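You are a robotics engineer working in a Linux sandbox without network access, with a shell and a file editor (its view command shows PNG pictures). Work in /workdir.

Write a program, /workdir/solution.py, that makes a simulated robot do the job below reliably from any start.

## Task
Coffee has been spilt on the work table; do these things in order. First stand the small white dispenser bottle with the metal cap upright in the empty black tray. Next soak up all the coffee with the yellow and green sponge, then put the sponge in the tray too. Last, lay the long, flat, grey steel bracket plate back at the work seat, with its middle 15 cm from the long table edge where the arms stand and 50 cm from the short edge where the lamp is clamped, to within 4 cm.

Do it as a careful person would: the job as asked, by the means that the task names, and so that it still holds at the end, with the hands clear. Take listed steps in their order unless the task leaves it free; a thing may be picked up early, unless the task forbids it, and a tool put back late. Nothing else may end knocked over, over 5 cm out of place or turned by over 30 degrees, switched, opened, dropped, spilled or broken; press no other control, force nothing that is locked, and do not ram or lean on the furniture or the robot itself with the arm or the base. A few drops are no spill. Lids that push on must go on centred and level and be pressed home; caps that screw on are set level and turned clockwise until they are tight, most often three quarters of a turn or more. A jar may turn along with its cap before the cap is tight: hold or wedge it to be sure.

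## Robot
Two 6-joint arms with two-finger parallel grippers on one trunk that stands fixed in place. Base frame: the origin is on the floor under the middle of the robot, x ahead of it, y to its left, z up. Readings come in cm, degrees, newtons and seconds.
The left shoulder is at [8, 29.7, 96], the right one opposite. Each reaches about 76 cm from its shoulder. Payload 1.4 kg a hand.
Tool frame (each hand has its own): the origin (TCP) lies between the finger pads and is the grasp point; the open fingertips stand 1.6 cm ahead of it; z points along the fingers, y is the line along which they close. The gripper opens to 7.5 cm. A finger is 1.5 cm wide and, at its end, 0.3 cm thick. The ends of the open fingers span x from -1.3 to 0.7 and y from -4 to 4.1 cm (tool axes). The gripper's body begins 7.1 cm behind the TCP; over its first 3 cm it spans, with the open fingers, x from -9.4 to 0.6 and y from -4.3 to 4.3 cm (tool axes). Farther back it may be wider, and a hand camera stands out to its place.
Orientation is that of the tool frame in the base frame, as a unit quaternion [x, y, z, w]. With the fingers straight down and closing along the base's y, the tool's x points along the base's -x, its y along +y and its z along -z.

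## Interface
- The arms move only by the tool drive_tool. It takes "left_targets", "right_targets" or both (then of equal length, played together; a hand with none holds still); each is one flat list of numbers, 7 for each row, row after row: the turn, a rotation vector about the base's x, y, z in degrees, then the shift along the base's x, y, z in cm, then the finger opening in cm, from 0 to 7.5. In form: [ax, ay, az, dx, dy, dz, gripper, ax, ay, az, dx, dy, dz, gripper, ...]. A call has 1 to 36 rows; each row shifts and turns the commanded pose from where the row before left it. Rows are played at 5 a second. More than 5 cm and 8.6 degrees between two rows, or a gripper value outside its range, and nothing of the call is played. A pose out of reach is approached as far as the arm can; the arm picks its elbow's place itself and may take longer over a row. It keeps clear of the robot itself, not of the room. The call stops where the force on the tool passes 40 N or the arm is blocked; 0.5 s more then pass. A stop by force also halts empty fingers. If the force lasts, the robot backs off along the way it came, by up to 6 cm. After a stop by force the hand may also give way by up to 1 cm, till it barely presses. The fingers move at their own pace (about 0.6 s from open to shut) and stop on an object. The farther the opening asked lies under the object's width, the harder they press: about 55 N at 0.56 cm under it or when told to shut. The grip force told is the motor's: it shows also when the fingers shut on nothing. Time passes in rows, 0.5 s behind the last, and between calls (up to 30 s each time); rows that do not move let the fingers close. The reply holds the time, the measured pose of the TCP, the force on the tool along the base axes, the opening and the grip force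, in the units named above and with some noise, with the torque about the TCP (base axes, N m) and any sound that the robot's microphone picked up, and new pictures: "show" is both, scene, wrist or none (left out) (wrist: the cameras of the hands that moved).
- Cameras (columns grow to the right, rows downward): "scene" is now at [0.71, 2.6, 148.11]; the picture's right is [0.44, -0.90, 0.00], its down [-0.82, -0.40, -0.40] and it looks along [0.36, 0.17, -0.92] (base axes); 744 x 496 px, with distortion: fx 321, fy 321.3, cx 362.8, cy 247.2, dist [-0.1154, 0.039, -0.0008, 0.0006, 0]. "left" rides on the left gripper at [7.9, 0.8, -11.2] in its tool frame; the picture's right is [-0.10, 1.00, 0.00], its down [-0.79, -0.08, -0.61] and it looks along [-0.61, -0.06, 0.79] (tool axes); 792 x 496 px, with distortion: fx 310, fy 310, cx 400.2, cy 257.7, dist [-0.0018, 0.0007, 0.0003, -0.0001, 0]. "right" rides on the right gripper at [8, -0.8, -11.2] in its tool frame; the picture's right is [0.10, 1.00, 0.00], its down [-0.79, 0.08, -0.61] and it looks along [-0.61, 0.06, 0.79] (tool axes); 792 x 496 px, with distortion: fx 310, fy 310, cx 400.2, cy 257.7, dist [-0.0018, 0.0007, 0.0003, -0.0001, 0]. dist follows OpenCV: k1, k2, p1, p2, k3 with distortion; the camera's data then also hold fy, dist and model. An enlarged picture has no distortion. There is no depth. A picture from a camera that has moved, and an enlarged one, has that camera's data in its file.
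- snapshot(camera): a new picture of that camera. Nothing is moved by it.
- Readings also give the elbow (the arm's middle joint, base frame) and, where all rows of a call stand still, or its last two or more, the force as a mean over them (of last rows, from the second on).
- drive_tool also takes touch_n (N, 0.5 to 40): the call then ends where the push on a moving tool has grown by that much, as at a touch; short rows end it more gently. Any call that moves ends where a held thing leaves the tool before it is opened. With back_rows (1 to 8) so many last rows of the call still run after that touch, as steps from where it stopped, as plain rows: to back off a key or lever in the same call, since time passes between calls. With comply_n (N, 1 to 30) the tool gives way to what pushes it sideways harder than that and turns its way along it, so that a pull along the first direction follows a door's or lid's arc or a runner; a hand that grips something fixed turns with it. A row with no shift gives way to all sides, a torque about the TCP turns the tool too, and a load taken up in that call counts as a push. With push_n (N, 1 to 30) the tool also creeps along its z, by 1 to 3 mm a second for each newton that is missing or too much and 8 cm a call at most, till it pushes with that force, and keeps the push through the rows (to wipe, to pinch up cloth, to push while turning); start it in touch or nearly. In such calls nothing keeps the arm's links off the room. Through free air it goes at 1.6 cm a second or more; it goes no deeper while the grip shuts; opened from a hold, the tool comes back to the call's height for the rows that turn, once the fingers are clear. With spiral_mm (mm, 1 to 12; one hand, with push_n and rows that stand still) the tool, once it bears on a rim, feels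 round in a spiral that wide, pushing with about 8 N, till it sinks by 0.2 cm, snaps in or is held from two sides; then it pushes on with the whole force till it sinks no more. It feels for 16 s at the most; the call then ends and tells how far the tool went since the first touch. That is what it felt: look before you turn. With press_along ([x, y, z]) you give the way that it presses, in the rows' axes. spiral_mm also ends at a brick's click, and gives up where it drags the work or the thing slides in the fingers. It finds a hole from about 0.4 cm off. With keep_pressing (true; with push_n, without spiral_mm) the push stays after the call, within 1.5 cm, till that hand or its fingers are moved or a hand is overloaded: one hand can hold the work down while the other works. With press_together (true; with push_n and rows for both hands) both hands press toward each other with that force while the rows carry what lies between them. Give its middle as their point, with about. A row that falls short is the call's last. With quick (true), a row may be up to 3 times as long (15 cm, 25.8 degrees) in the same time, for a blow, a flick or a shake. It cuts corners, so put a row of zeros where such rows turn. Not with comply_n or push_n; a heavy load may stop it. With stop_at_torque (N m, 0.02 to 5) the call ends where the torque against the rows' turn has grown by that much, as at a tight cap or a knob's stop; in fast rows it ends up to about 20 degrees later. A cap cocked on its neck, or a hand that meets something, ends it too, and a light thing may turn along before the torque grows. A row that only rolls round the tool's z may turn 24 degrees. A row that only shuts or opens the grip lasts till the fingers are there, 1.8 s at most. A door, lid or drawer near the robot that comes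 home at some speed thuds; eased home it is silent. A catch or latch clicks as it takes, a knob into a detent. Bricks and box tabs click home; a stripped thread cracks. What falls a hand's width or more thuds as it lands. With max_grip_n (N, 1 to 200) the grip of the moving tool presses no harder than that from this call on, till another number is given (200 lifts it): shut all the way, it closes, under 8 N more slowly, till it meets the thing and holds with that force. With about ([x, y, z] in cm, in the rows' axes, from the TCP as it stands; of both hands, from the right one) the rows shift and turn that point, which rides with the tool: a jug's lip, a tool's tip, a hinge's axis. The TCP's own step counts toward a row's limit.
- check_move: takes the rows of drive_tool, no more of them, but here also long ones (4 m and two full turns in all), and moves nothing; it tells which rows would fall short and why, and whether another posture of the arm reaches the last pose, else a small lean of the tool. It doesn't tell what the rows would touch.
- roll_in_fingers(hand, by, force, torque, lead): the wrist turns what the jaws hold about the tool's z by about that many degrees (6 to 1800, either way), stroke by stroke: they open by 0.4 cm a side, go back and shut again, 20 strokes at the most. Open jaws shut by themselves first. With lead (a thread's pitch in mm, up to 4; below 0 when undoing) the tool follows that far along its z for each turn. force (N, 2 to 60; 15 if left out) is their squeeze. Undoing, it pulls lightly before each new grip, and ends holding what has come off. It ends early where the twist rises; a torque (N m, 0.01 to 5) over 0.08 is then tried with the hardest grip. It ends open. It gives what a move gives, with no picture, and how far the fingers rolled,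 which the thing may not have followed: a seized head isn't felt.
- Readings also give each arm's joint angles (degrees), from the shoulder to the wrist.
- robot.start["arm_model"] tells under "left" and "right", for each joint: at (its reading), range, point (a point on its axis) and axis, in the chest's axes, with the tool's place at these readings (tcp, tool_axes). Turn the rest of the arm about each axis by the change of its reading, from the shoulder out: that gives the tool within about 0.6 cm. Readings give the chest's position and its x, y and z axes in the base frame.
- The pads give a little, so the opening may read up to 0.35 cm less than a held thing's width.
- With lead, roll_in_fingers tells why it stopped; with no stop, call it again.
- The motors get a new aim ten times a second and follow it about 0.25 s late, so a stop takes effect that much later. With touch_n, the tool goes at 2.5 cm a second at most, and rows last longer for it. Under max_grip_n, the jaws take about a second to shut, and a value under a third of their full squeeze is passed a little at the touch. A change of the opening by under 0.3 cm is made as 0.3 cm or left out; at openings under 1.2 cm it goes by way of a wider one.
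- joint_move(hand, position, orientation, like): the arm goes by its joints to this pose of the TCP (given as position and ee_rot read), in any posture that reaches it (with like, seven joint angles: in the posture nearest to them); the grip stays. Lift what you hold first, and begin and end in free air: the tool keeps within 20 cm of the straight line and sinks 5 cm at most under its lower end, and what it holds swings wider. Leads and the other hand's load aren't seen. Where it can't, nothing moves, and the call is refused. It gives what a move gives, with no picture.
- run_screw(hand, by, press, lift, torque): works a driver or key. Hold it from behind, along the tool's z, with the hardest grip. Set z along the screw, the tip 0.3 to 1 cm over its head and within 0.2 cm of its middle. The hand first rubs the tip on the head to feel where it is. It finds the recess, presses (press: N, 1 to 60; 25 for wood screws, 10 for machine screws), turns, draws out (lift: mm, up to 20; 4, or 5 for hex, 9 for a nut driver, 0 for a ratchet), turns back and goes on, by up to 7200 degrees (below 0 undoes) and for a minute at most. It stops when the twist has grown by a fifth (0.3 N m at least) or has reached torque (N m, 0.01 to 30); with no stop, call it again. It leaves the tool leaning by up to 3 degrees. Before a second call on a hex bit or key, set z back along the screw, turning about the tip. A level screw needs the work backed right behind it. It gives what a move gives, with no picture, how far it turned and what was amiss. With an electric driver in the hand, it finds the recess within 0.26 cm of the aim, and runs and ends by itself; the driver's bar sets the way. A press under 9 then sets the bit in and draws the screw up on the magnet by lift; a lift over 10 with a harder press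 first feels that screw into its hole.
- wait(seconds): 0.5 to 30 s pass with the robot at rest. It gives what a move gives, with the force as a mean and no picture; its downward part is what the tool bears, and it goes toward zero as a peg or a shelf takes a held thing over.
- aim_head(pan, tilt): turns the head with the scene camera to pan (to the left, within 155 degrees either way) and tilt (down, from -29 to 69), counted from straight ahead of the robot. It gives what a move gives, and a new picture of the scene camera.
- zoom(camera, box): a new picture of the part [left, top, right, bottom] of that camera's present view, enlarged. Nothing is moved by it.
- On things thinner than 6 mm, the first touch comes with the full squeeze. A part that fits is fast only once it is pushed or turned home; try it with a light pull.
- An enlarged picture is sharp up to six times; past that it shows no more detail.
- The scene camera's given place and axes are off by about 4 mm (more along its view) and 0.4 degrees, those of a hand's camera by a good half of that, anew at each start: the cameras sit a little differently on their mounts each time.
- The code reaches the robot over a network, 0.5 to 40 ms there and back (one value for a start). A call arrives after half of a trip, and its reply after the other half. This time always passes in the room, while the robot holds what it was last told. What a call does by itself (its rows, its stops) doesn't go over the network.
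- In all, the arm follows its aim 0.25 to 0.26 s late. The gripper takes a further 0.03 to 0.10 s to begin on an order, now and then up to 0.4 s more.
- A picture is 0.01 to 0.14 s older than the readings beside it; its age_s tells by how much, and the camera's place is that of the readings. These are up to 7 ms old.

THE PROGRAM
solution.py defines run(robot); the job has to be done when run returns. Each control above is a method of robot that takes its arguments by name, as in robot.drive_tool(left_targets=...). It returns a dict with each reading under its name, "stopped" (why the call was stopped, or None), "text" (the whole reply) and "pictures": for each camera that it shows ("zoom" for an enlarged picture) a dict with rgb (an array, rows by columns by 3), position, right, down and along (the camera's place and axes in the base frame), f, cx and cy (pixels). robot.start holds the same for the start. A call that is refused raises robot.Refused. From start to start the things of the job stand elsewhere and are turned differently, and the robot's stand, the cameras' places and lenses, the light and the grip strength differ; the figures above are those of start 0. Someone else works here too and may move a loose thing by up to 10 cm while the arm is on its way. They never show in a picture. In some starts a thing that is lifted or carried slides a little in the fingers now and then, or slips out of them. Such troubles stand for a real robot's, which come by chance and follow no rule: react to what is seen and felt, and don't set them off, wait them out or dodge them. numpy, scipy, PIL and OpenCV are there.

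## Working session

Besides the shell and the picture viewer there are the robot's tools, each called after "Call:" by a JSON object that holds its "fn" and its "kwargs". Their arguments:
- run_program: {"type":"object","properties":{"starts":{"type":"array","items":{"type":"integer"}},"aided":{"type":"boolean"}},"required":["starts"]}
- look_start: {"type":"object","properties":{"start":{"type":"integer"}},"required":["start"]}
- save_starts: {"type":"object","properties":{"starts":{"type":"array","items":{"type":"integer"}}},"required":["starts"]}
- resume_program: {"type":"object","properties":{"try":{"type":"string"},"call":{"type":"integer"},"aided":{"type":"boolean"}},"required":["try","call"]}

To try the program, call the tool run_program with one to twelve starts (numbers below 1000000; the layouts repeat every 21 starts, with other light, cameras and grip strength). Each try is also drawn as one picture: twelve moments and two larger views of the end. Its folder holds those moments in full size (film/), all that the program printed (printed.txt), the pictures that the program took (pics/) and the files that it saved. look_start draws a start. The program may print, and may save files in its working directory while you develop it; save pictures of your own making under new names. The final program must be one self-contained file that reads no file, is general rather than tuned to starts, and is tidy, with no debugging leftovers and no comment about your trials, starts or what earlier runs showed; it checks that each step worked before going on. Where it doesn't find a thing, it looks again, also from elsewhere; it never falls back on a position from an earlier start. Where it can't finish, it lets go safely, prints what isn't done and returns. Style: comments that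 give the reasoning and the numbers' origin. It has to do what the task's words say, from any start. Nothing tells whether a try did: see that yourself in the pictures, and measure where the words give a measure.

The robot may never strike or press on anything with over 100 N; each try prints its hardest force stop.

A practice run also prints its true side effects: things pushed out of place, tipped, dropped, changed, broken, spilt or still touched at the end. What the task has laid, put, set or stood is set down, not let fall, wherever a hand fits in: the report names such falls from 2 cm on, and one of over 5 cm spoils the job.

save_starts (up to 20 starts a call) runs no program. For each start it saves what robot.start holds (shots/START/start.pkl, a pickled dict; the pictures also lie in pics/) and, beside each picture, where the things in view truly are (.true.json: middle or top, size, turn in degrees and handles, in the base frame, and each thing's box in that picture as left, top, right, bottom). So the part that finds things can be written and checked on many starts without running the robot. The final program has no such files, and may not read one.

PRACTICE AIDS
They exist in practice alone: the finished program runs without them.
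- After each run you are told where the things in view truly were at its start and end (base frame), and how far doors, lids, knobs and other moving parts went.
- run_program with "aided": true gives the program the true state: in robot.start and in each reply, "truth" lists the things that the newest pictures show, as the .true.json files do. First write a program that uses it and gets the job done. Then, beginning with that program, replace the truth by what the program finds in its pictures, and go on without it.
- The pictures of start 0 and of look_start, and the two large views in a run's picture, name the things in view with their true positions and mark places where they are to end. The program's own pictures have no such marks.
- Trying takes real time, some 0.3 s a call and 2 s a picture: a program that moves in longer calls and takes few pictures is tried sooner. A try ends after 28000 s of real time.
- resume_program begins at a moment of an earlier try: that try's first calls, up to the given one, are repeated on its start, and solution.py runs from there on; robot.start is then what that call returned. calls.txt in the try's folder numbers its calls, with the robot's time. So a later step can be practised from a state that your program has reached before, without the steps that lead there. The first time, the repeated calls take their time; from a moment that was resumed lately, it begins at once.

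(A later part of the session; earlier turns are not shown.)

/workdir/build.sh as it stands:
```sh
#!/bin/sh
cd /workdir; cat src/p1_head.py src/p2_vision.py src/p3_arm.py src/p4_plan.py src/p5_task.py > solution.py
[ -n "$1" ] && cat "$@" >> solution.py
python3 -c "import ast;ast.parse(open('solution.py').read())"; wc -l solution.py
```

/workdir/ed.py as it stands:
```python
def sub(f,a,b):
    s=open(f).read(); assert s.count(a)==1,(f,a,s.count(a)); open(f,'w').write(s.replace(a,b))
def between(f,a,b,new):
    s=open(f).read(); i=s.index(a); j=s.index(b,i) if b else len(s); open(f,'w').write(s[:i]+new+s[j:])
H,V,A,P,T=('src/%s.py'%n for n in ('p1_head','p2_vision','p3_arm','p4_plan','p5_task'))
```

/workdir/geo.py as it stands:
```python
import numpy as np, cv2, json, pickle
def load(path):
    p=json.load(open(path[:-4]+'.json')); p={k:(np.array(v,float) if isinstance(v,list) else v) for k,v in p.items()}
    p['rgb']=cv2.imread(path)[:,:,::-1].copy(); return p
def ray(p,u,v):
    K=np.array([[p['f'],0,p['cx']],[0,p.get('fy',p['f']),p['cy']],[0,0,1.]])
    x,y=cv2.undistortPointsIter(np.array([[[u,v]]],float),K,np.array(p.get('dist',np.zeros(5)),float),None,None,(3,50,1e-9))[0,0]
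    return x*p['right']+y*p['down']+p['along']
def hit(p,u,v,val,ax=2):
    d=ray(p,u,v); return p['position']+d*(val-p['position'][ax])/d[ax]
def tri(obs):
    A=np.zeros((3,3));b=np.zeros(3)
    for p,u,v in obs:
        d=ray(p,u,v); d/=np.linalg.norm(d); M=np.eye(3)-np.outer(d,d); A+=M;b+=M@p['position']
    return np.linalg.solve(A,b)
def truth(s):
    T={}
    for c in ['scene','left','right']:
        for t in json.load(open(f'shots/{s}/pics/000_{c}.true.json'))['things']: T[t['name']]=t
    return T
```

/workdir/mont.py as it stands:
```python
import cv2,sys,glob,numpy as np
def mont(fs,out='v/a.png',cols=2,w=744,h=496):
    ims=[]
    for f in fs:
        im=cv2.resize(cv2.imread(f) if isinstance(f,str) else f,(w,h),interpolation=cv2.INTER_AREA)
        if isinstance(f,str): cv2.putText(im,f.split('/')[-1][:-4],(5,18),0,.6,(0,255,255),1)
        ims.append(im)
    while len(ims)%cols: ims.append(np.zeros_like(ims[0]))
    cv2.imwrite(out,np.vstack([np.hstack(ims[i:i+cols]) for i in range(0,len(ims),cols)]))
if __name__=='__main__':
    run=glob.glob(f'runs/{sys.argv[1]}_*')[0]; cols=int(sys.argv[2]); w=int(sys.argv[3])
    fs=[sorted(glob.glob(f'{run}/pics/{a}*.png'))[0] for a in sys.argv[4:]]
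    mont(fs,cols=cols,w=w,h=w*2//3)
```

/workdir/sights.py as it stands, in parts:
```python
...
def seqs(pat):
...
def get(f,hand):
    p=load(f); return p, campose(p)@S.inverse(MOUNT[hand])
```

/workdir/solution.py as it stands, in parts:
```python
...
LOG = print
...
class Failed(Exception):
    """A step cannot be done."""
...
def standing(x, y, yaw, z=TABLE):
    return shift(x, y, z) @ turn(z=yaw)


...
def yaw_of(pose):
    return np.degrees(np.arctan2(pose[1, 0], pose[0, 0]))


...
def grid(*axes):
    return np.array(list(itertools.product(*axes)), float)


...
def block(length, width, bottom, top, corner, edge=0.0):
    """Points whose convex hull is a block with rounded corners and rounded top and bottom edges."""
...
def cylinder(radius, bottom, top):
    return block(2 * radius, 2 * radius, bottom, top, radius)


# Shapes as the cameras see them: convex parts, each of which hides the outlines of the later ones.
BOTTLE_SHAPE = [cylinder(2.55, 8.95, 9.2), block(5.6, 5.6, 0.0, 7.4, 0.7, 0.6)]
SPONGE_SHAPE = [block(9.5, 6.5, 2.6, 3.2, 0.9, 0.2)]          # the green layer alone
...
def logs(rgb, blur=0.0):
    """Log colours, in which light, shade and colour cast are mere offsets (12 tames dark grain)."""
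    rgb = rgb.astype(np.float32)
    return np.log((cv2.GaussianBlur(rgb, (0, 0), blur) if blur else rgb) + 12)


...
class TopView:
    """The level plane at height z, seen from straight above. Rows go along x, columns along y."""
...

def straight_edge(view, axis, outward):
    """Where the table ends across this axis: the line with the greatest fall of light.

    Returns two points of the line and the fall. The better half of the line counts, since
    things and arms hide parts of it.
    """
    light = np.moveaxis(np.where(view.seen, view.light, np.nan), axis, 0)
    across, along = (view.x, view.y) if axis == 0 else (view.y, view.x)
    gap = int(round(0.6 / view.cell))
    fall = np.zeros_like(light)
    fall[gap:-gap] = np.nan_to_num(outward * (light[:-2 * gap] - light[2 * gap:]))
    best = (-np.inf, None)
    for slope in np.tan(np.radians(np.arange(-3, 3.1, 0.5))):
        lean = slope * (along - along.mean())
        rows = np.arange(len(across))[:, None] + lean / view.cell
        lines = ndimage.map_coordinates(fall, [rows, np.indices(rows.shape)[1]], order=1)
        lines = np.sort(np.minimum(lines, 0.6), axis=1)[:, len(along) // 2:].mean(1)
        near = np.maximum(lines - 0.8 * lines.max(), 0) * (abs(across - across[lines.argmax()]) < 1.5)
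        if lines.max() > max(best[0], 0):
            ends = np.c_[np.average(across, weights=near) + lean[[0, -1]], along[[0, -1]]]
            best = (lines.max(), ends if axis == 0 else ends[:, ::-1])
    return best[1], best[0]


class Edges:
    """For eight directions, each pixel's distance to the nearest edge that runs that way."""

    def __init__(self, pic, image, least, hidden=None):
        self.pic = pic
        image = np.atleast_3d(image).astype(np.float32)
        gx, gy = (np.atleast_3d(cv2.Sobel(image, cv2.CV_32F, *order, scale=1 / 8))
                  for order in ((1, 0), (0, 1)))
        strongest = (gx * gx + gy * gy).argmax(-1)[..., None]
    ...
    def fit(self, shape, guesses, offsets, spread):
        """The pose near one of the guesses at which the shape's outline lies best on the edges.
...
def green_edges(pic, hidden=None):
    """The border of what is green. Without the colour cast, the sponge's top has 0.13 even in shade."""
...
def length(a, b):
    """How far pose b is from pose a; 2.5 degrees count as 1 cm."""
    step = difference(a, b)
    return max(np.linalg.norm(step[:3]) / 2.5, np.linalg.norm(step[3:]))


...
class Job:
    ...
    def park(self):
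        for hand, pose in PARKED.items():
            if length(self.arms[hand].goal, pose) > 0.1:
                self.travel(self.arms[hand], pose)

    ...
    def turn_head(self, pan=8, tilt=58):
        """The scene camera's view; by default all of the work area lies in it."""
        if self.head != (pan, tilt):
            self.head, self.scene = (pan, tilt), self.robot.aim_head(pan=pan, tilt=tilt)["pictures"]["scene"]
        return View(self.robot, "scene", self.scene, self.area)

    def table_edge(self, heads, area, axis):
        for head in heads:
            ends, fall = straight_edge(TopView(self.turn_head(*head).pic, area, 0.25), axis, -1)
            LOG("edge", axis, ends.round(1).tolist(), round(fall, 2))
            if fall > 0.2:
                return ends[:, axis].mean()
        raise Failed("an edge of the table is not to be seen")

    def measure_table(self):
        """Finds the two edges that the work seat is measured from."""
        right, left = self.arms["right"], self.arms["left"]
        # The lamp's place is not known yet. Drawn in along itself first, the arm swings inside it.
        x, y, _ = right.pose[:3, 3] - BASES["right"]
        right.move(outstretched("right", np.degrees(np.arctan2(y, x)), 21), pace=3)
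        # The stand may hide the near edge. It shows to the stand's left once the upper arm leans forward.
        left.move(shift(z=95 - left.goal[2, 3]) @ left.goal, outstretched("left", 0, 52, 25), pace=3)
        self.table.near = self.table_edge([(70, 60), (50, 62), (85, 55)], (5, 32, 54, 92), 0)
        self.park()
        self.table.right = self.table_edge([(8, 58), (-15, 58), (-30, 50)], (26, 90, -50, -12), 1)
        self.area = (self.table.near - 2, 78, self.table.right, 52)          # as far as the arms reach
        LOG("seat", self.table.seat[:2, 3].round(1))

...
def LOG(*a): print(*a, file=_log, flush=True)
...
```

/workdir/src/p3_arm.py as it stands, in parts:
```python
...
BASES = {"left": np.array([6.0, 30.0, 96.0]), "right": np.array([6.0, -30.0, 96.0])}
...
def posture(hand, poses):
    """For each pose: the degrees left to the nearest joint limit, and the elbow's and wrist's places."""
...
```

View /workdir/v/a.png

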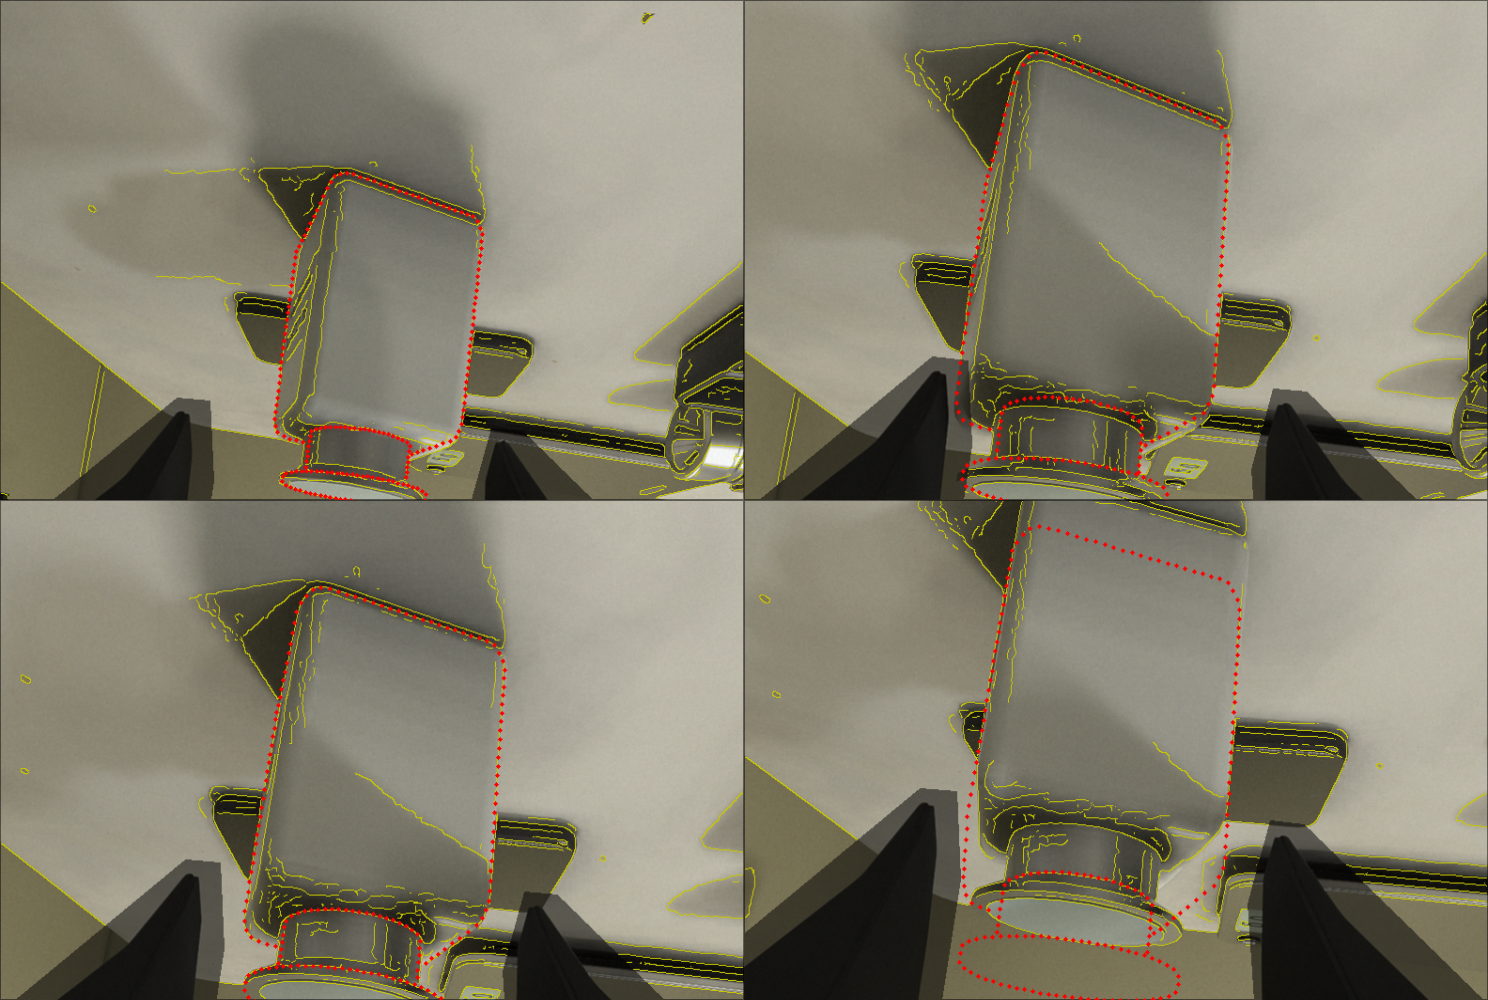

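```bash
cd /workdir && cat t_plan.py; python3 - <<'E'
from t_sight import *
for d,n,hand,g,fs in seqs('016'):
    if 'start62' in fs[0] and n=='bottle' and '270' in fs[0]:
        for f in fs:
            p,tool=get(f,hand); s,e,k=S.posture(hand,tool[None]); out=(k[0]-S.BASES[hand])*[1,1,0]; sh=S.BASES[hand]+2*out/np.linalg.norm(out)
            print(tool[:3,3],tool[:3,2],s,np.linalg.norm(k[0]-sh), np.degrees(np.arctan2(tool[1,2],tool[0,2])))
E
sed -n 1,16p runs/016_start62/log.txt | grep -v '^    '; grep -n SHORT runs/016_start62/log.txt | cut -c1-160 | head -20
```

```text
import sys,time,pickle
exec(''.join(open(f'src/{f}.py').read() for f in ('p1_head','p2_vision','p3_arm','p4_plan','p5_task')))
from geo import truth
LOG=lambda *a:None
def setup(s):
    class R: start=pickle.load(open(f'shots/{s}/start.pkl','rb'))
    J=Job(R); B=J.table; T=truth(s); gl=T['stained table front']['top']; B.near,B.right=gl[0]-11,gl[1]-47
    B.things['lamp']=standing(B.near+31,B.right+3,0)
    P=grid(np.arange(-5.2,5.3,.5),np.arange(-7.5,7.6,.5),[0]); B.spill=P[(P[:,0]/5.25)**2+(P[:,1]/7.5)**2<1]+B.seat[:3,3]+[-2,-2,0]
    for n,k,d in (('bottle','alcohol dispenser',0),('tray','black parts tray',0),('bracket','steel bracket',90)):
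        if k in T: B.things[n]=standing(*T[k]['centre'][:2],T[k]['yaw']+d)
    if 'sponge' in T:
        c=np.array(T['sponge']['corners']); e=max((c[0]-c[3],c[0]-c[1]),key=np.linalg.norm); B.things['sponge']=standing(*T['sponge']['centre'][:2],np.degrees(np.arctan2(e[1],e[0])))
    for a in J.arms.values():
        def mv(*p,pace=0,a=a): a.goal=a.pose=p[-1]; J.n.append(len(p))
        a.move=a.glide=mv
    J.n=[]; J.arms['right'].goal=outstretched('right',-50,21); J.park(); J.note_slide=J.check_hold=lambda:None
    return J
def tl(g): return round(np.degrees(np.arccos(-g[2,2])))
def has(B,hand,name,H): return room(hand,[H,shift(z=LIFT)@H,H@shift(z=-4.5),H@shift(z=-9)],HOLD[name][0],B.obstacles(name)).min()
def sim(J,name):
    out=''; B=J.table
    for hop in range(3):
        t0=time.time(); J.n=[]; tk=B.takes(name)
        if name=='sponge' and hop==0: tk=B.wiping_takes()
        hand,g=next(tk,(None,None))
        if hand is None: raise Failed(out+'no take')
        arm=J.arms[hand]; h1=has(B,hand,name,B.things[name]@g)
        arm.opening=HOLD[name][0]; J.travel(arm,B.things[name]@g@shift(z=-HOVER)); arm.goal=shift(z=LIFT)@B.things[name]@g; J.arm,J.held,J.grip=arm,name,g; arm.width=SIZES[name][1]
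        if name=='sponge' and hop==0:
            w,sh=B.lanes(hand,g); J.travel(arm,shift(z=LIFT)@w[0]); out+=f'W{len(w)},{sh:.2f} '
        p=J.carry(B.destinations(name)); B.things[name]=p; J.arm=J.held=None; arm.goal=p@g@shift(z=-HOVER); J.park()
        gp=gaps_to(B.obstacles(name),apply(p,skin(SIZES[name]))).min()
        out+=f'{name[:3]} {hand[0]}{tl(g)} {h1:.1f}/{has(B,hand,name,p@g):.1f}/{gp:.1f} {"".join(map(str,J.n))} {time.time()-t0:.0f}s|'
        if B.in_place(name): break
    return out
def whole(J):
    o=''
    for n in ('bottle','sponge','bracket'):
        try: o+=sim(J,n)
        except (Upset,Failed) as e: o+=f'{n} FAIL {e!r} | '; J.arm=J.held=None
    return o
if __name__=='__main__':
  for s in range(21): print(s,whole(setup(s)),flush=True)
[59.   -7.36 85.94] [ 0.77 -0.1  -0.64] [55.52] 43.10713383987504 -7.609446399893969
[63.8  -6.95 84.11] [ 0.68 -0.05 -0.73] [25.2] 49.03229738812646 -3.8933227911521464
[64.49 -6.83 82.87] [ 0.69 -0.12 -0.72] [18.9] 49.84451586295944 -9.9545917389353
[66.2  -7.31 81.08] [ 0.67 -0.15 -0.73] [-2.91] 51.48330015116543 -12.540703204074754
edge 0 [[24.0, 54.0], [24.7, 91.8]] 0.6
edge 1 [[26.0, -29.4], [89.8, -29.4]] 0.4
seat [39.4 20.6]
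  fit lamp 0.72
found lamp [ 54.7 -26.5  74.8] 0
  fit bottle scene 0.9
found bottle [65.6 -8.4 75.1] 72
  fit tray scene 0.73
found tray [61.2 13.7 74.6] 1
  fit sponge scene 0.94
found sponge [39.4 33.2 74.9] 114
found bracket [ 35.  -12.7  74.7] -141
43:SHORT out of reach, approached as far as the arm can: row 1 (row 1: the arm is stretched; short by 0.6 cm and 1.0 degrees)
54:SHORT out of reach, approached as far as the arm can: row 2 (row 2: the arm is stretched; short by 0.8 cm and 1.0 degrees)
102:SHORT out of reach, approached as far as the arm can: row 1 (row 1: the arm is stretched; short by 0.7 cm and 0.0 degrees)
110:SHORT out of reach, approached as far as the arm can: row 1 (row 1: the arm is stretched; short by 0.8 cm and 0.0 degrees)
142:SHORT out of reach, approached as far as the arm can: row 1 (row 1: the arm is stretched; short by 0.6 cm and 0.0 degrees)
145:SHORT out of reach, approached as far as the arm can: row 1 (row 1: the arm is stretched; short by 0.5 cm and 1.0 degrees)
147:SHORT out of reach, approached as far as the arm can: row 2 (row 2: the arm is stretched; short by 0.4 cm and 1.0 degrees)
193:SHORT out of reach, approached as far as the arm can: row 2 (row 2: the arm is stretched; short by 0.5 cm and 1.0 degrees)
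195:SHORT out of reach, approached as far as the arm can: row 2 (row 2: the arm is stretched; short by 0.6 cm and 0.0 degrees)
197:SHORT out of reach, approached as far as the arm can: row 1 (row 1: the arm is stretched; short by 0.5 cm and 0.0 degrees)
199:SHORT out of reach, approached as far as the arm can: row 1 (row 1: the arm is stretched; short by 0.6 cm and 0.0 degrees)
201:SHORT out of reach, approached as far as the arm can: row 1 (row 1: the arm is stretched; short by 0.6 cm and 0.0 degrees)
203:SHORT out of reach, approached as far as the arm can: row 1 (row 1: the arm is stretched; short by 0.5 cm and 0.0 degrees)
208:SHORT out of reach, approached as far as the arm can: row 1 (row 1: the arm is stretched; short by 0.7 cm and 2.0 degrees)
219:SHORT out of reach, approached as far as the arm can: row 1 (row 1: the arm is stretched; short by 0.9 cm and 1.0 degrees)
225:SHORT out of reach, approached as far as the arm can: row 1 (row 1: the arm is stretched; short by 0.6 cm and 0.0 degrees)
231:SHORT out of reach, approached as far as the arm can: row 1 (row 1: the arm is stretched; short by 0.5 cm and 2.0 degrees)
242:SHORT out of reach, approached as far as the arm can: row 1 (row 1: the arm is stretched; short by 0.8 cm and 2.0 degrees)
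285:SHORT out of reach, approached as far as the arm can: row 2 (row 2: the arm is stretched; short by 1.0 cm and 1.0 degrees)
331:SHORT out of reach, approached as far as the arm can: row 3 (row 3: the arm is stretched; short by 0.6 cm and 2.0 degrees)
```

```bash
cd /workdir && python3 - <<'E'
import glob,re,numpy as np
from geo import truth,load
import solution as S, cv2
from mont import mont
ims=[]
for d in sorted(glob.glob('runs/01[3-6]_*')):
    s=int(d.split('start')[1]); T=truth(s%21); g=T['stained table front']['top']; near,right=g[0]-11,g[1]-47
    L=[l for l in open(d+'/log.txt') if l.startswith('edge')]
    e=[np.array(eval(l[l.index('['):l.rindex(']')+1])) for l in L]
    print(d,round(near,1),(e[0][:,0]-near).round(1),(e[1][:,1]-right).round(1), L[0].split()[-1])
    if s in(62,48,53,56):
        p=load(sorted(glob.glob(d+'/pics/*_scene.png'))[1])
        V=S.TopView(p,(5,40,44,110),0.1); im=np.uint8(np.clip(np.exp(V.colour)*170,0,255))[:,:,::-1].copy()
        r=int((near-5)/.1); im[r,::6]=(0,0,255); im[r,1::6]=(0,0,255); ims.append(im)
mont(ims,cols=2,w=660,h=350)
E
```

```text
runs/013_start18 19.0 [0.7 0.7] [0.5 0.5] 0.6
runs/013_start3 14.0 [0.5 0.8] [0.8 0.8] 0.6
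runs/013_start4 24.0 [0.2 1.2] [0.7 0.7] 0.6
runs/014_start18 19.0 [0.7 0.7] [0.5 0.5] 0.6
runs/014_start4 24.0 [0.2 1.2] [0.7 0.7] 0.6
runs/014_start7 14.0 [0.2 0.5] [1.4 1.4] 0.6
runs/015_start15 19.0 [0.2 1.1] [0.4 0.4] 0.6
runs/015_start18 19.0 [0.7 0.7] [0.5 0.5] 0.6
runs/015_start5 14.0 [0.1 0.5] [0.9 1.5] 0.6
runs/015_start7 14.0 [0.2 0.5] [1.4 1.4] 0.6
runs/016_start48 19.0 [1.2 2.5] [0. 0.] 0.6
runs/016_start52 19.0 [0.5 1.5] [-0.1 -0.1] 0.6
runs/016_start53 24.0 [0.8 1.4] [0.4 0.4] 0.6
runs/016_start54 19.0 [1.1 2.1] [0. 0.] 0.6
runs/016_start56 19.0 [0.4 1.7] [0.7 0.7] 0.6
runs/016_start62 24.0 [0.  0.7] [0.6 0.6] 0.6
```

View /workdir/v/a.png

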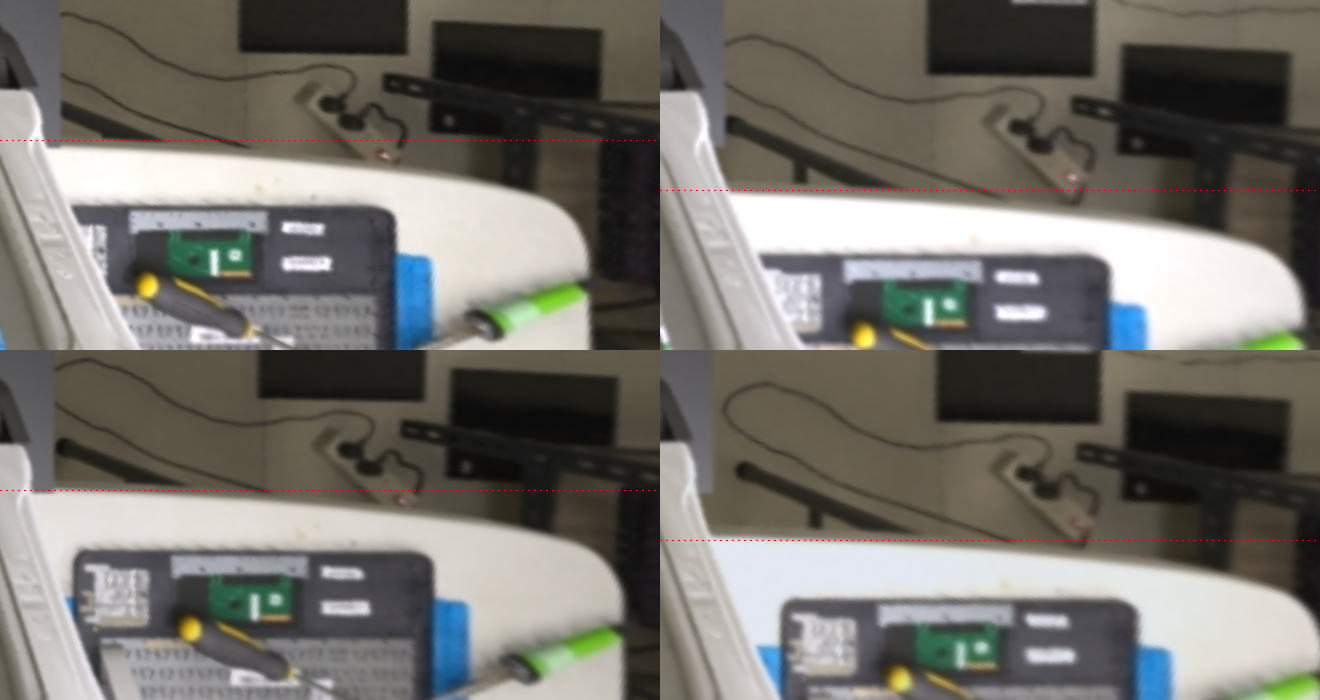

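```bash
cd /workdir && python3 - <<'E'
import glob,re,numpy as np
from geo import truth,load
import solution as S
for d in sorted(glob.glob('runs/01[4-6]_*')):
    s=int(d.split('start')[1]); T=truth(s%21); g=T['stained table front']['top']; near,right=g[0]-11,g[1]-47
    fs=sorted(glob.glob(d+'/pics/*_scene.png')); p=load(fs[1]); q=load(fs[2])
    o=[]
    for A in ((5,32,50,68),(5,32,52,72)):
        e,f=S.straight_edge(S.TopView(p,A,.25),0,-1); o.append((e[:,0].mean()-near,f))
    for A in ((26,90,-50,-12),(30,70,-50,-12)):
        e,f=S.straight_edge(S.TopView(q,A,.25),1,-1); o.append((e[:,1].mean()-right,f))
    print(d,np.round(o,2).tolist())
E
```

```text
runs/014_start18 [[0.13, 0.6], [0.18, 0.6], [0.46, 0.42], [0.43, 0.42]]
runs/014_start4 [[-0.33, 0.6], [-0.26, 0.6], [0.72, 0.4], [0.77, 0.42]]
runs/014_start7 [[-0.27, 0.6], [-0.09, 0.6], [1.35, 0.42], [1.34, 0.42]]
runs/015_start15 [[-0.19, 0.6], [-0.1, 0.6], [0.4, 0.4], [0.43, 0.41]]
runs/015_start18 [[0.15, 0.6], [0.19, 0.6], [0.46, 0.42], [0.43, 0.41]]
runs/015_start5 [[-0.44, 0.6], [-0.27, 0.6], [1.2, 0.39], [1.15, 0.36]]
runs/015_start7 [[-0.27, 0.6], [-0.09, 0.6], [1.35, 0.42], [1.34, 0.42]]
runs/016_start48 [[0.54, 0.6], [0.82, 0.6], [0.02, 0.45], [20.33, 0.48]]
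runs/016_start52 [[0.01, 0.6], [0.13, 0.6], [-0.07, 0.42], [-0.12, 0.41]]
runs/016_start53 [[0.32, 0.6], [0.35, 0.6], [0.39, 0.41], [0.43, 0.43]]
runs/016_start54 [[0.52, 0.6], [0.64, 0.6], [-0.02, 0.43], [0.02, 0.42]]
runs/016_start56 [[-0.03, 0.6], [0.12, 0.6], [0.66, 0.43], [0.71, 0.42]]
runs/016_start62 [[-0.36, 0.6], [-0.31, 0.6], [0.62, 0.4], [0.62, 0.41]]
```

```bash
cd /workdir && python3 - <<'E'
import glob,re,numpy as np
from geo import truth,load
import solution as S
from scipy import ndimage
def prof(view,axis,outward,clip,frac):
    light = np.moveaxis(np.where(view.seen, view.light, np.nan), axis, 0)
    across, along = (view.x, view.y) if axis == 0 else (view.y, view.x)
    gap = int(round(0.6 / view.cell))
    fall = np.zeros_like(light)
    fall[gap:-gap] = np.nan_to_num(outward * (light[:-2 * gap] - light[2 * gap:]))
    P=[]
    for slope in np.tan(np.radians(np.arange(-3, 3.1, 0.5))):
        lean = slope * (along - along.mean())
        rows = np.arange(len(across))[:, None] + lean / view.cell
        lines = ndimage.map_coordinates(fall, [rows, np.indices(rows.shape)[1]], order=1)
        P.append(np.sort(np.minimum(lines, clip), axis=1)[:, int(len(along)*frac):].mean(1))
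    P=np.max(P,0); k=P.argmax(); near=np.maximum(P-.8*P.max(),0)*(abs(across-across[k])<1.5)
    return np.average(across,weights=near),P[k],P[abs(across-across[k])>3].max()
for d in sorted(glob.glob('runs/008_*')+glob.glob('runs/01[5-6]_*')):
    s=int(d.split('start')[1]); T=truth(s%21); g=T['stained table front']['top']; near,right=g[0]-11,g[1]-47
    fs=sorted(glob.glob(d+'/pics/*_scene.png')); q=load(fs[1 if '008' in d else 2])
    V=S.TopView(q,(26,90,-50,-12),.25)
    print(d[5:],[(np.array(prof(V,1,-1,c,f))-[right,0,0]).round(2).tolist() for c,f in ((.6,.5),(.35,.3))],end=' ')
    if '008' not in d:
        V=S.TopView(load(fs[1]),(5,32,50,68),.25); print([(np.array(prof(V,0,-1,c,f))-[near,0,0]).round(2).tolist() for c,f in ((.35,.3),)],end='')
    print()
E
```

```text
008_start0 [[0.39, 0.41, 0.2], [0.39, 0.35, 0.11]] 
008_start10 [[0.26, 0.42, 0.19], [0.25, 0.35, 0.11]] 
008_start11 [[0.7, 0.42, 0.2], [0.71, 0.35, 0.11]] 
008_start12 [[-0.01, 0.42, 0.2], [0.01, 0.35, 0.11]] 
008_start13 [[-0.18, 0.41, 0.2], [-0.21, 0.35, 0.11]] 
008_start2 [[1.11, 0.43, 0.2], [1.04, 0.35, 0.1]] 
008_start3 [[0.85, 0.35, 0.18], [0.82, 0.27, 0.1]] 
008_start5 [[1.2, 0.39, 0.21], [1.21, 0.34, 0.12]] 
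008_start6 [[0.83, 0.43, 0.42], [0.77, 0.35, 0.2]] 
008_start7 [[1.34, 0.42, 0.24], [1.3, 0.35, 0.14]] 
008_start8 [[0.63, 0.41, 0.2], [0.62, 0.35, 0.11]] 
008_start9 [[1.38, 0.41, 0.19], [1.33, 0.35, 0.11]] 
015_start15 [[0.41, 0.4, 0.19], [0.43, 0.35, 0.1]] [[-0.25, 0.35, 0.23]]
015_start18 [[0.46, 0.42, 0.2], [0.5, 0.35, 0.11]] [[0.03, 0.35, 0.21]]
015_start5 [[1.21, 0.39, 0.2], [1.22, 0.34, 0.12]] [[-0.39, 0.35, 0.3]]
015_start7 [[1.35, 0.42, 0.24], [1.31, 0.35, 0.14]] [[-0.25, 0.35, 0.35]]
016_start48 [[0.02, 0.45, 0.44], [-0.0, 0.35, 0.2]] [[0.72, 0.35, 0.33]]
016_start52 [[-0.07, 0.42, 0.19], [-0.03, 0.35, 0.1]] [[-0.01, 0.35, 0.34]]
016_start53 [[0.43, 0.41, 0.21], [0.43, 0.35, 0.12]] [[0.22, 0.35, 0.21]]
016_start54 [[-0.03, 0.43, 0.2], [-0.03, 0.35, 0.11]] [[0.51, 0.35, 0.32]]
016_start56 [[0.67, 0.43, 0.2], [0.69, 0.35, 0.11]] [[-0.02, 0.35, 0.33]]
016_start62 [[0.66, 0.4, 0.2], [0.62, 0.35, 0.11]] [[-0.42, 0.35, 0.22]]
```

```bash
cd /workdir && python3 - <<'E'
from ed import *
between(V,'def straight_edge','class Edges','''def straight_edge(view, axis, contrast):
    """Where along this axis the table begins: the line over which the light rises by the contrast.

    Returns its place and how well it is borne out, from 0 to 1. Things and arms may hide
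    a third of the line; the stronger but shorter edge of the tray counts for no more than its length.
    """
    light = np.moveaxis(np.where(view.seen, view.light, np.nan), axis, 0)
    across, along = (view.x, view.y) if axis == 0 else (view.y, view.x)
    gap = int(round(0.6 / view.cell))
    rise = np.zeros_like(light)
    rise[gap:-gap] = np.minimum(np.nan_to_num(light[2 * gap:] - light[:-2 * gap]) / contrast, 1)
    shares = []
    for slope in np.tan(np.radians(np.arange(-3, 3.1, 0.5))):
        rows = np.arange(len(across))[:, None] + slope * (along - along.mean()) / view.cell
        lines = ndimage.map_coordinates(rise, [rows, np.indices(rows.shape)[1]], order=1)
        shares.append(np.sort(lines, axis=1)[:, len(along) // 3:].mean(1))
    share = np.max(shares, axis=0)
    peak = (abs(across - across[share.argmax()]) < 1.5) & (share >= share.max() - 0.1)
    LOG("  runner-up", share[abs(across - across[share.argmax()]) > 3].max().round(2))
    return across[peak].mean(), share.max()


''')
between(T,'    def table_edge','    def measure_table','''    def table_edge(self, heads, area, axis, contrast):
        for head in heads:
            place, share = straight_edge(TopView(self.turn_head(*head).pic, area, 0.25), axis, contrast)
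            LOG("edge", axis, place.round(1), round(share, 2))
            if share > 0.6:
                return place
        raise Failed("an edge of the table is not to be seen")

''')
sub(T,'''        self.table.near = self.table_edge([(70, 60), (50, 62), (85, 55)], (5, 32, 54, 92), 0)
        self.park()
        self.table.right = self.table_edge([(8, 58), (-15, 58), (-30, 50)], (26, 90, -50, -12), 1)
''','''        # Only the first stretch counts, as the edge curves in farther on. The floor there is dark.
        self.table.near = self.table_edge([(70, 60), (50, 62), (85, 55)], (5, 32, 50, 68), 0, 0.8)
        self.park()
        # The rounded rim lies in shade, which makes the bright top seem to end 0.5 cm early.
        self.table.right = self.table_edge([(8, 58), (-15, 58), (-30, 50)], (26, 90, -50, -12), 1, 0.35) - 0.5
''')
E
./build.sh; python3 - <<'E'
import glob,re,numpy as np
from geo import truth,load
import solution as S
S.LOG=lambda *a:print(a[1],end=' ')
for d in sorted(glob.glob('runs/008_*')+glob.glob('runs/01[5-6]_*')):
    s=int(d.split('start')[1]); T=truth(s%21); g=T['stained table front']['top']; near,right=g[0]-11,g[1]-47
    fs=sorted(glob.glob(d+'/pics/*_scene.png')); q=load(fs[1 if '008' in d else 2])
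    print(d[5:],end=' '); print((np.array(S.straight_edge(S.TopView(q,(26,90,-50,-12),.25),1,.35))-[right+.5,0]).round(2),end=' ')
    if '008' not in d: print((np.array(S.straight_edge(S.TopView(load(fs[1]),(5,32,50,68),.25),0,.8))-[near,0]).round(2),end='')
    print()
E
```

```text
1367 solution.py
008_start0 0.33 [-0.12  1.  ] 
008_start10 0.32 [-0.25  1.  ] 
008_start11 0.33 [0.25 1.  ] 
008_start12 0.32 [-0.5  1. ] 
008_start13 0.34 [-0.75  1.  ] 
008_start2 0.31 [0.5 1. ] 
008_start3 0.3 [0.25 0.8 ] 
008_start5 0.36 [0.75 0.98] 
008_start6 0.59 [0.25 1.  ] 
008_start7 0.42 [0.75 1.  ] 
008_start8 0.33 [0.12 1.  ] 
008_start9 0.33 [0.88 0.99] 
015_start15 0.31 [-0.12  1.  ] 0.49 [-0.12  0.96]
015_start18 0.33 [0. 1.] 0.5 [0.12 1.  ]
015_start5 0.36 [0.75 0.98] 0.71 [-0.5  1. ]
015_start7 0.42 [0.88 1.  ] 0.8 [-0.25  1.  ]
016_start48 0.59 [-0.5  1. ] 0.86 [0.75 0.99]
016_start52 0.31 [-0.5  1. ] 0.62 [0.   0.98]
016_start53 0.37 [-0.12  1.  ] 0.41 [0.38 0.94]
016_start54 0.33 [-0.5  1. ] 0.65 [0.62 0.98]
016_start56 0.32 [0.12 1.  ] 0.65 [0.   0.98]
016_start62 0.32 [0.12 1.  ] 0.41 [-0.38  0.9 ]
```

```bash
cd /workdir && python3 - <<'E'
import glob,re,numpy as np
from geo import truth,load
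import solution as S
for d in sorted(glob.glob('runs/01[5-6]_*')):
    s=int(d.split('start')[1]); T=truth(s%21); g=T['stained table front']['top']; near,right=g[0]-11,g[1]-47
    fs=sorted(glob.glob(d+'/pics/*_scene.png')); V=S.TopView(load(fs[1]),(5,32,50,68),.25)
    print(d[5:],near,(10*np.median(V.light,1)[::4]).round().astype(int).tolist())
E
```

```text
015_start15 19.0 [-8, -8, -9, -9, -9, -9, -9, -9, -9, -9, -9, -10, -10, -8, -4, 1, 1, 1, 1, 1, -3, -7, -1, -1, -2, -3, -3]
015_start18 19.0 [-9, -9, -9, -9, -9, -9, -9, -9, -9, -10, -10, -10, -10, -10, -7, 1, 1, 1, 1, 1, 0, -9, -2, -1, -2, -2, -4]
015_start5 14.0 [-9, -9, -9, -9, -9, -9, -9, -9, -8, 0, 2, 2, 2, 2, 1, -6, -2, -6, -7, -6, -7, -6, -6, -7, -3, -3, -1]
015_start7 14.0 [-8, -8, -8, -8, -8, -8, -8, -8, -8, -1, 2, 2, 2, 2, 1, -3, -1, -7, -10, -8, -9, -8, -8, -6, -3, -2, -1]
016_start48 19.0 [-7, -7, -7, -7, -7, -8, -8, -8, -8, -8, -8, -8, -8, -8, -8, -1, 3, 3, 3, 3, 1, -5, 0, -5, -10, -7, -8]
016_start52 19.0 [-8, -8, -8, -8, -8, -8, -8, -8, -8, -8, -8, -8, -8, -9, -5, 2, 2, 3, 3, 2, -2, -7, -1, -7, -7, -7, -8]
016_start53 24.0 [-4, -4, -4, -4, -4, -4, -4, -4, -4, -4, -4, -4, -4, -4, -4, -5, -5, -5, -5, -2, 5, 6, 6, 6, 6, 4, 0]
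016_start54 19.0 [-7, -7, -8, -8, -8, -8, -8, -8, -8, -8, -8, -8, -8, -8, -8, 0, 2, 3, 3, 3, 1, -7, -2, -4, -7, -7, -7]
016_start56 19.0 [-8, -8, -8, -8, -8, -8, -8, -8, -8, -8, -8, -8, -8, -8, -5, 2, 2, 3, 3, 2, -4, -6, 0, -7, -7, -7, -7]
016_start62 24.0 [-6, -6, -6, -6, -6, -6, -6, -6, -7, -6, -6, -7, -7, -7, -7, -7, -7, -7, -5, 1, 3, 3, 3, 3, 3, -3, -5]
```

```bash
cd /workdir && python3 - <<'E'
from ed import *
between(V,'def straight_edge','    light = np.moveaxis','''def straight_edge(view, axis, contrast):
    """Where along this axis the table begins, or None: the first long line at which the light
    rises by about the contrast. Things and arms may hide a third of it."""
''')
between(V,'    peak = (abs(across','class Edges','''    if share.max() < 0.7:
        return None
    share[across > across[np.argmax(share >= 0.7)] + 2] = 0
    return across[share >= share.max() - 0.1].mean()


''')
between(T,'            place, share = straight_edge','        raise Failed("an edge','''            place = straight_edge(TopView(self.turn_head(*head).pic, area, 0.25), axis, contrast)
            if place is not None:
                return place
''')

# ---- vision: sponge by colour edges, bottle with its neck, tighter tilt once the hand's error is known
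sub(H,'BOTTLE_SHAPE = [cylinder(2.55, 8.95, 9.2), block(5.6, 5.6, 0.0, 7.4, 0.7, 0.6)]','BOTTLE_SHAPE = [cylinder(2.55, 8.95, 9.2), cylinder(1.8, 7.4, 8.95), block(5.6, 5.6, 0.0, 7.4, 0.7, 0.6)]')
E
./build.sh; sed -n 1,14p runs/016_start62/calls.txt | tr '\n' ';'; python3 - <<'E'
import glob,json,numpy as np
from geo import truth,load
import solution as S
np.set_printoptions(suppress=True,linewidth=200,precision=2)
# scene-camera fits with the new models
cap,neck,body=S.BOTTLE_SHAPE
sp=np.array([0.3, 0.3, 4, 0.5, 0.5, 0.2])
for s in (0,2,3,5,6,7,8,9,10,11,12,13):
    T=truth(s); z=[load(f) for f in sorted(glob.glob(f'runs/008_start{s}/pics/*_zoom.png'))]
    t=T['alcohol dispenser']; o=[]
    st=np.arange(-1.5,1.51,.25)
    for shape,blur,least in (([cap,body],1.2,.006),([cap,neck,body],1.2,.006),([cap,neck,body],2,.006),([cap,neck,body],2,.01)):
        P,q=S.Edges(z[1],S.logs(z[1]['rgb'],blur),least).fit(shape,[S.standing(*t['centre'][:2],d) for d in range(0,90,6)],S.grid(st,st,[0]),sp)
        o.append((round(q,2),round((S.yaw_of(P)-t['yaw']+45)%90-45)))
    t=T['sponge']; cc=np.array(t['corners']); e=max((cc[0]-cc[3],cc[0]-cc[1]),key=np.linalg.norm); a=np.degrees(np.arctan2(e[1],e[0]))
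    for E in (S.green_edges(z[3]),S.Edges(z[3],S.logs(z[3]['rgb'],1.2),.03),S.Edges(z[3],S.logs(z[3]['rgb'],2),.02)):
        P,q=E.fit(S.SPONGE_SHAPE,[S.standing(*t['centre'][:2],a+d) for d in (-5,0,5)],S.grid(st,st,[0]),sp); o.append((round(q,2),*(P[:2,3]-t['centre'][:2]).round(1)))
    print(s,[tuple(map(float,x)) for x in o])
E
```

```text
1364 solution.py
1 1.4 s drive_tool;2 4.1 s drive_tool;3 5.6 s aim_head;4 7.6 s drive_tool;5 10.8 s drive_tool;6 12.5 s aim_head;7 12.5 s zoom;8 12.9 s zoom;9 12.9 s zoom;10 14.2 s zoom;11 14.7 s zoom;12 14.7 s zoom;13 21.2 s drive_tool;14 21.9 s drive_tool;0 [(0.91, 0.0), (0.88, 1.0), (0.79, 0.0), (0.78, 0.0), (0.99, -0.4, -0.6), (0.98, -0.4, -0.7), (0.98, -0.4, -0.6)]
2 [(0.9, -1.0), (0.88, -1.0), (0.82, 0.0), (0.8, -1.0), (0.99, -0.2, 0.3), (0.99, -0.3, 0.3), (0.99, -0.1, 0.4)]
3 [(0.93, 0.0), (0.9, 0.0), (0.85, -1.0), (0.85, -1.0), (0.95, -0.5, -0.2), (0.94, -0.5, -0.2), (0.93, -0.4, -0.2)]
5 [(0.91, 0.0), (0.87, 0.0), (0.78, 0.0), (0.78, 0.0), (0.99, -0.6, 0.4), (0.99, -0.6, 0.4), (0.99, -0.5, 0.4)]
6 [(0.93, -1.0), (0.91, -1.0), (0.87, -1.0), (0.86, -1.0), (0.97, 0.1, -0.1), (0.96, 0.1, -0.1), (0.95, 0.1, -0.1)]
7 [(0.93, 0.0), (0.89, 0.0), (0.84, 0.0), (0.85, 0.0), (0.97, -0.3, 0.7), (0.95, -0.3, 0.7), (0.96, -0.2, 0.7)]
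8 [(0.82, 1.0), (0.79, 1.0), (0.78, 1.0), (0.77, 1.0), (0.98, -0.7, 0.1), (0.98, -0.7, 0.0), (0.96, -0.6, 0.2)]
9 [(0.92, 0.0), (0.9, 0.0), (0.85, 0.0), (0.86, 0.0), (0.95, -0.5, 0.3), (0.97, -0.5, 0.3), (0.96, -0.4, 0.3)]
10 [(0.9, 1.0), (0.88, 0.0), (0.84, 1.0), (0.84, 1.0), (0.98, -0.6, -0.2), (0.99, -0.6, -0.2), (0.98, -0.6, -0.2)]
11 [(0.91, 0.0), (0.87, 1.0), (0.81, 0.0), (0.81, 0.0), (0.94, -0.2, -0.0), (0.95, -0.2, -0.0), (0.94, -0.1, 0.0)]
12 [(0.93, -1.0), (0.88, -1.0), (0.82, -1.0), (0.81, -1.0), (0.98, 0.3, -0.7), (0.99, 0.3, -0.7), (0.98, 0.3, -0.7)]
13 [(0.9, -1.0), (0.84, -1.0), (0.8, -1.0), (0.8, 0.0), (0.96, -0.0, -0.6), (0.98, -0.1, -0.6), (0.97, -0.1, -0.6)]
```

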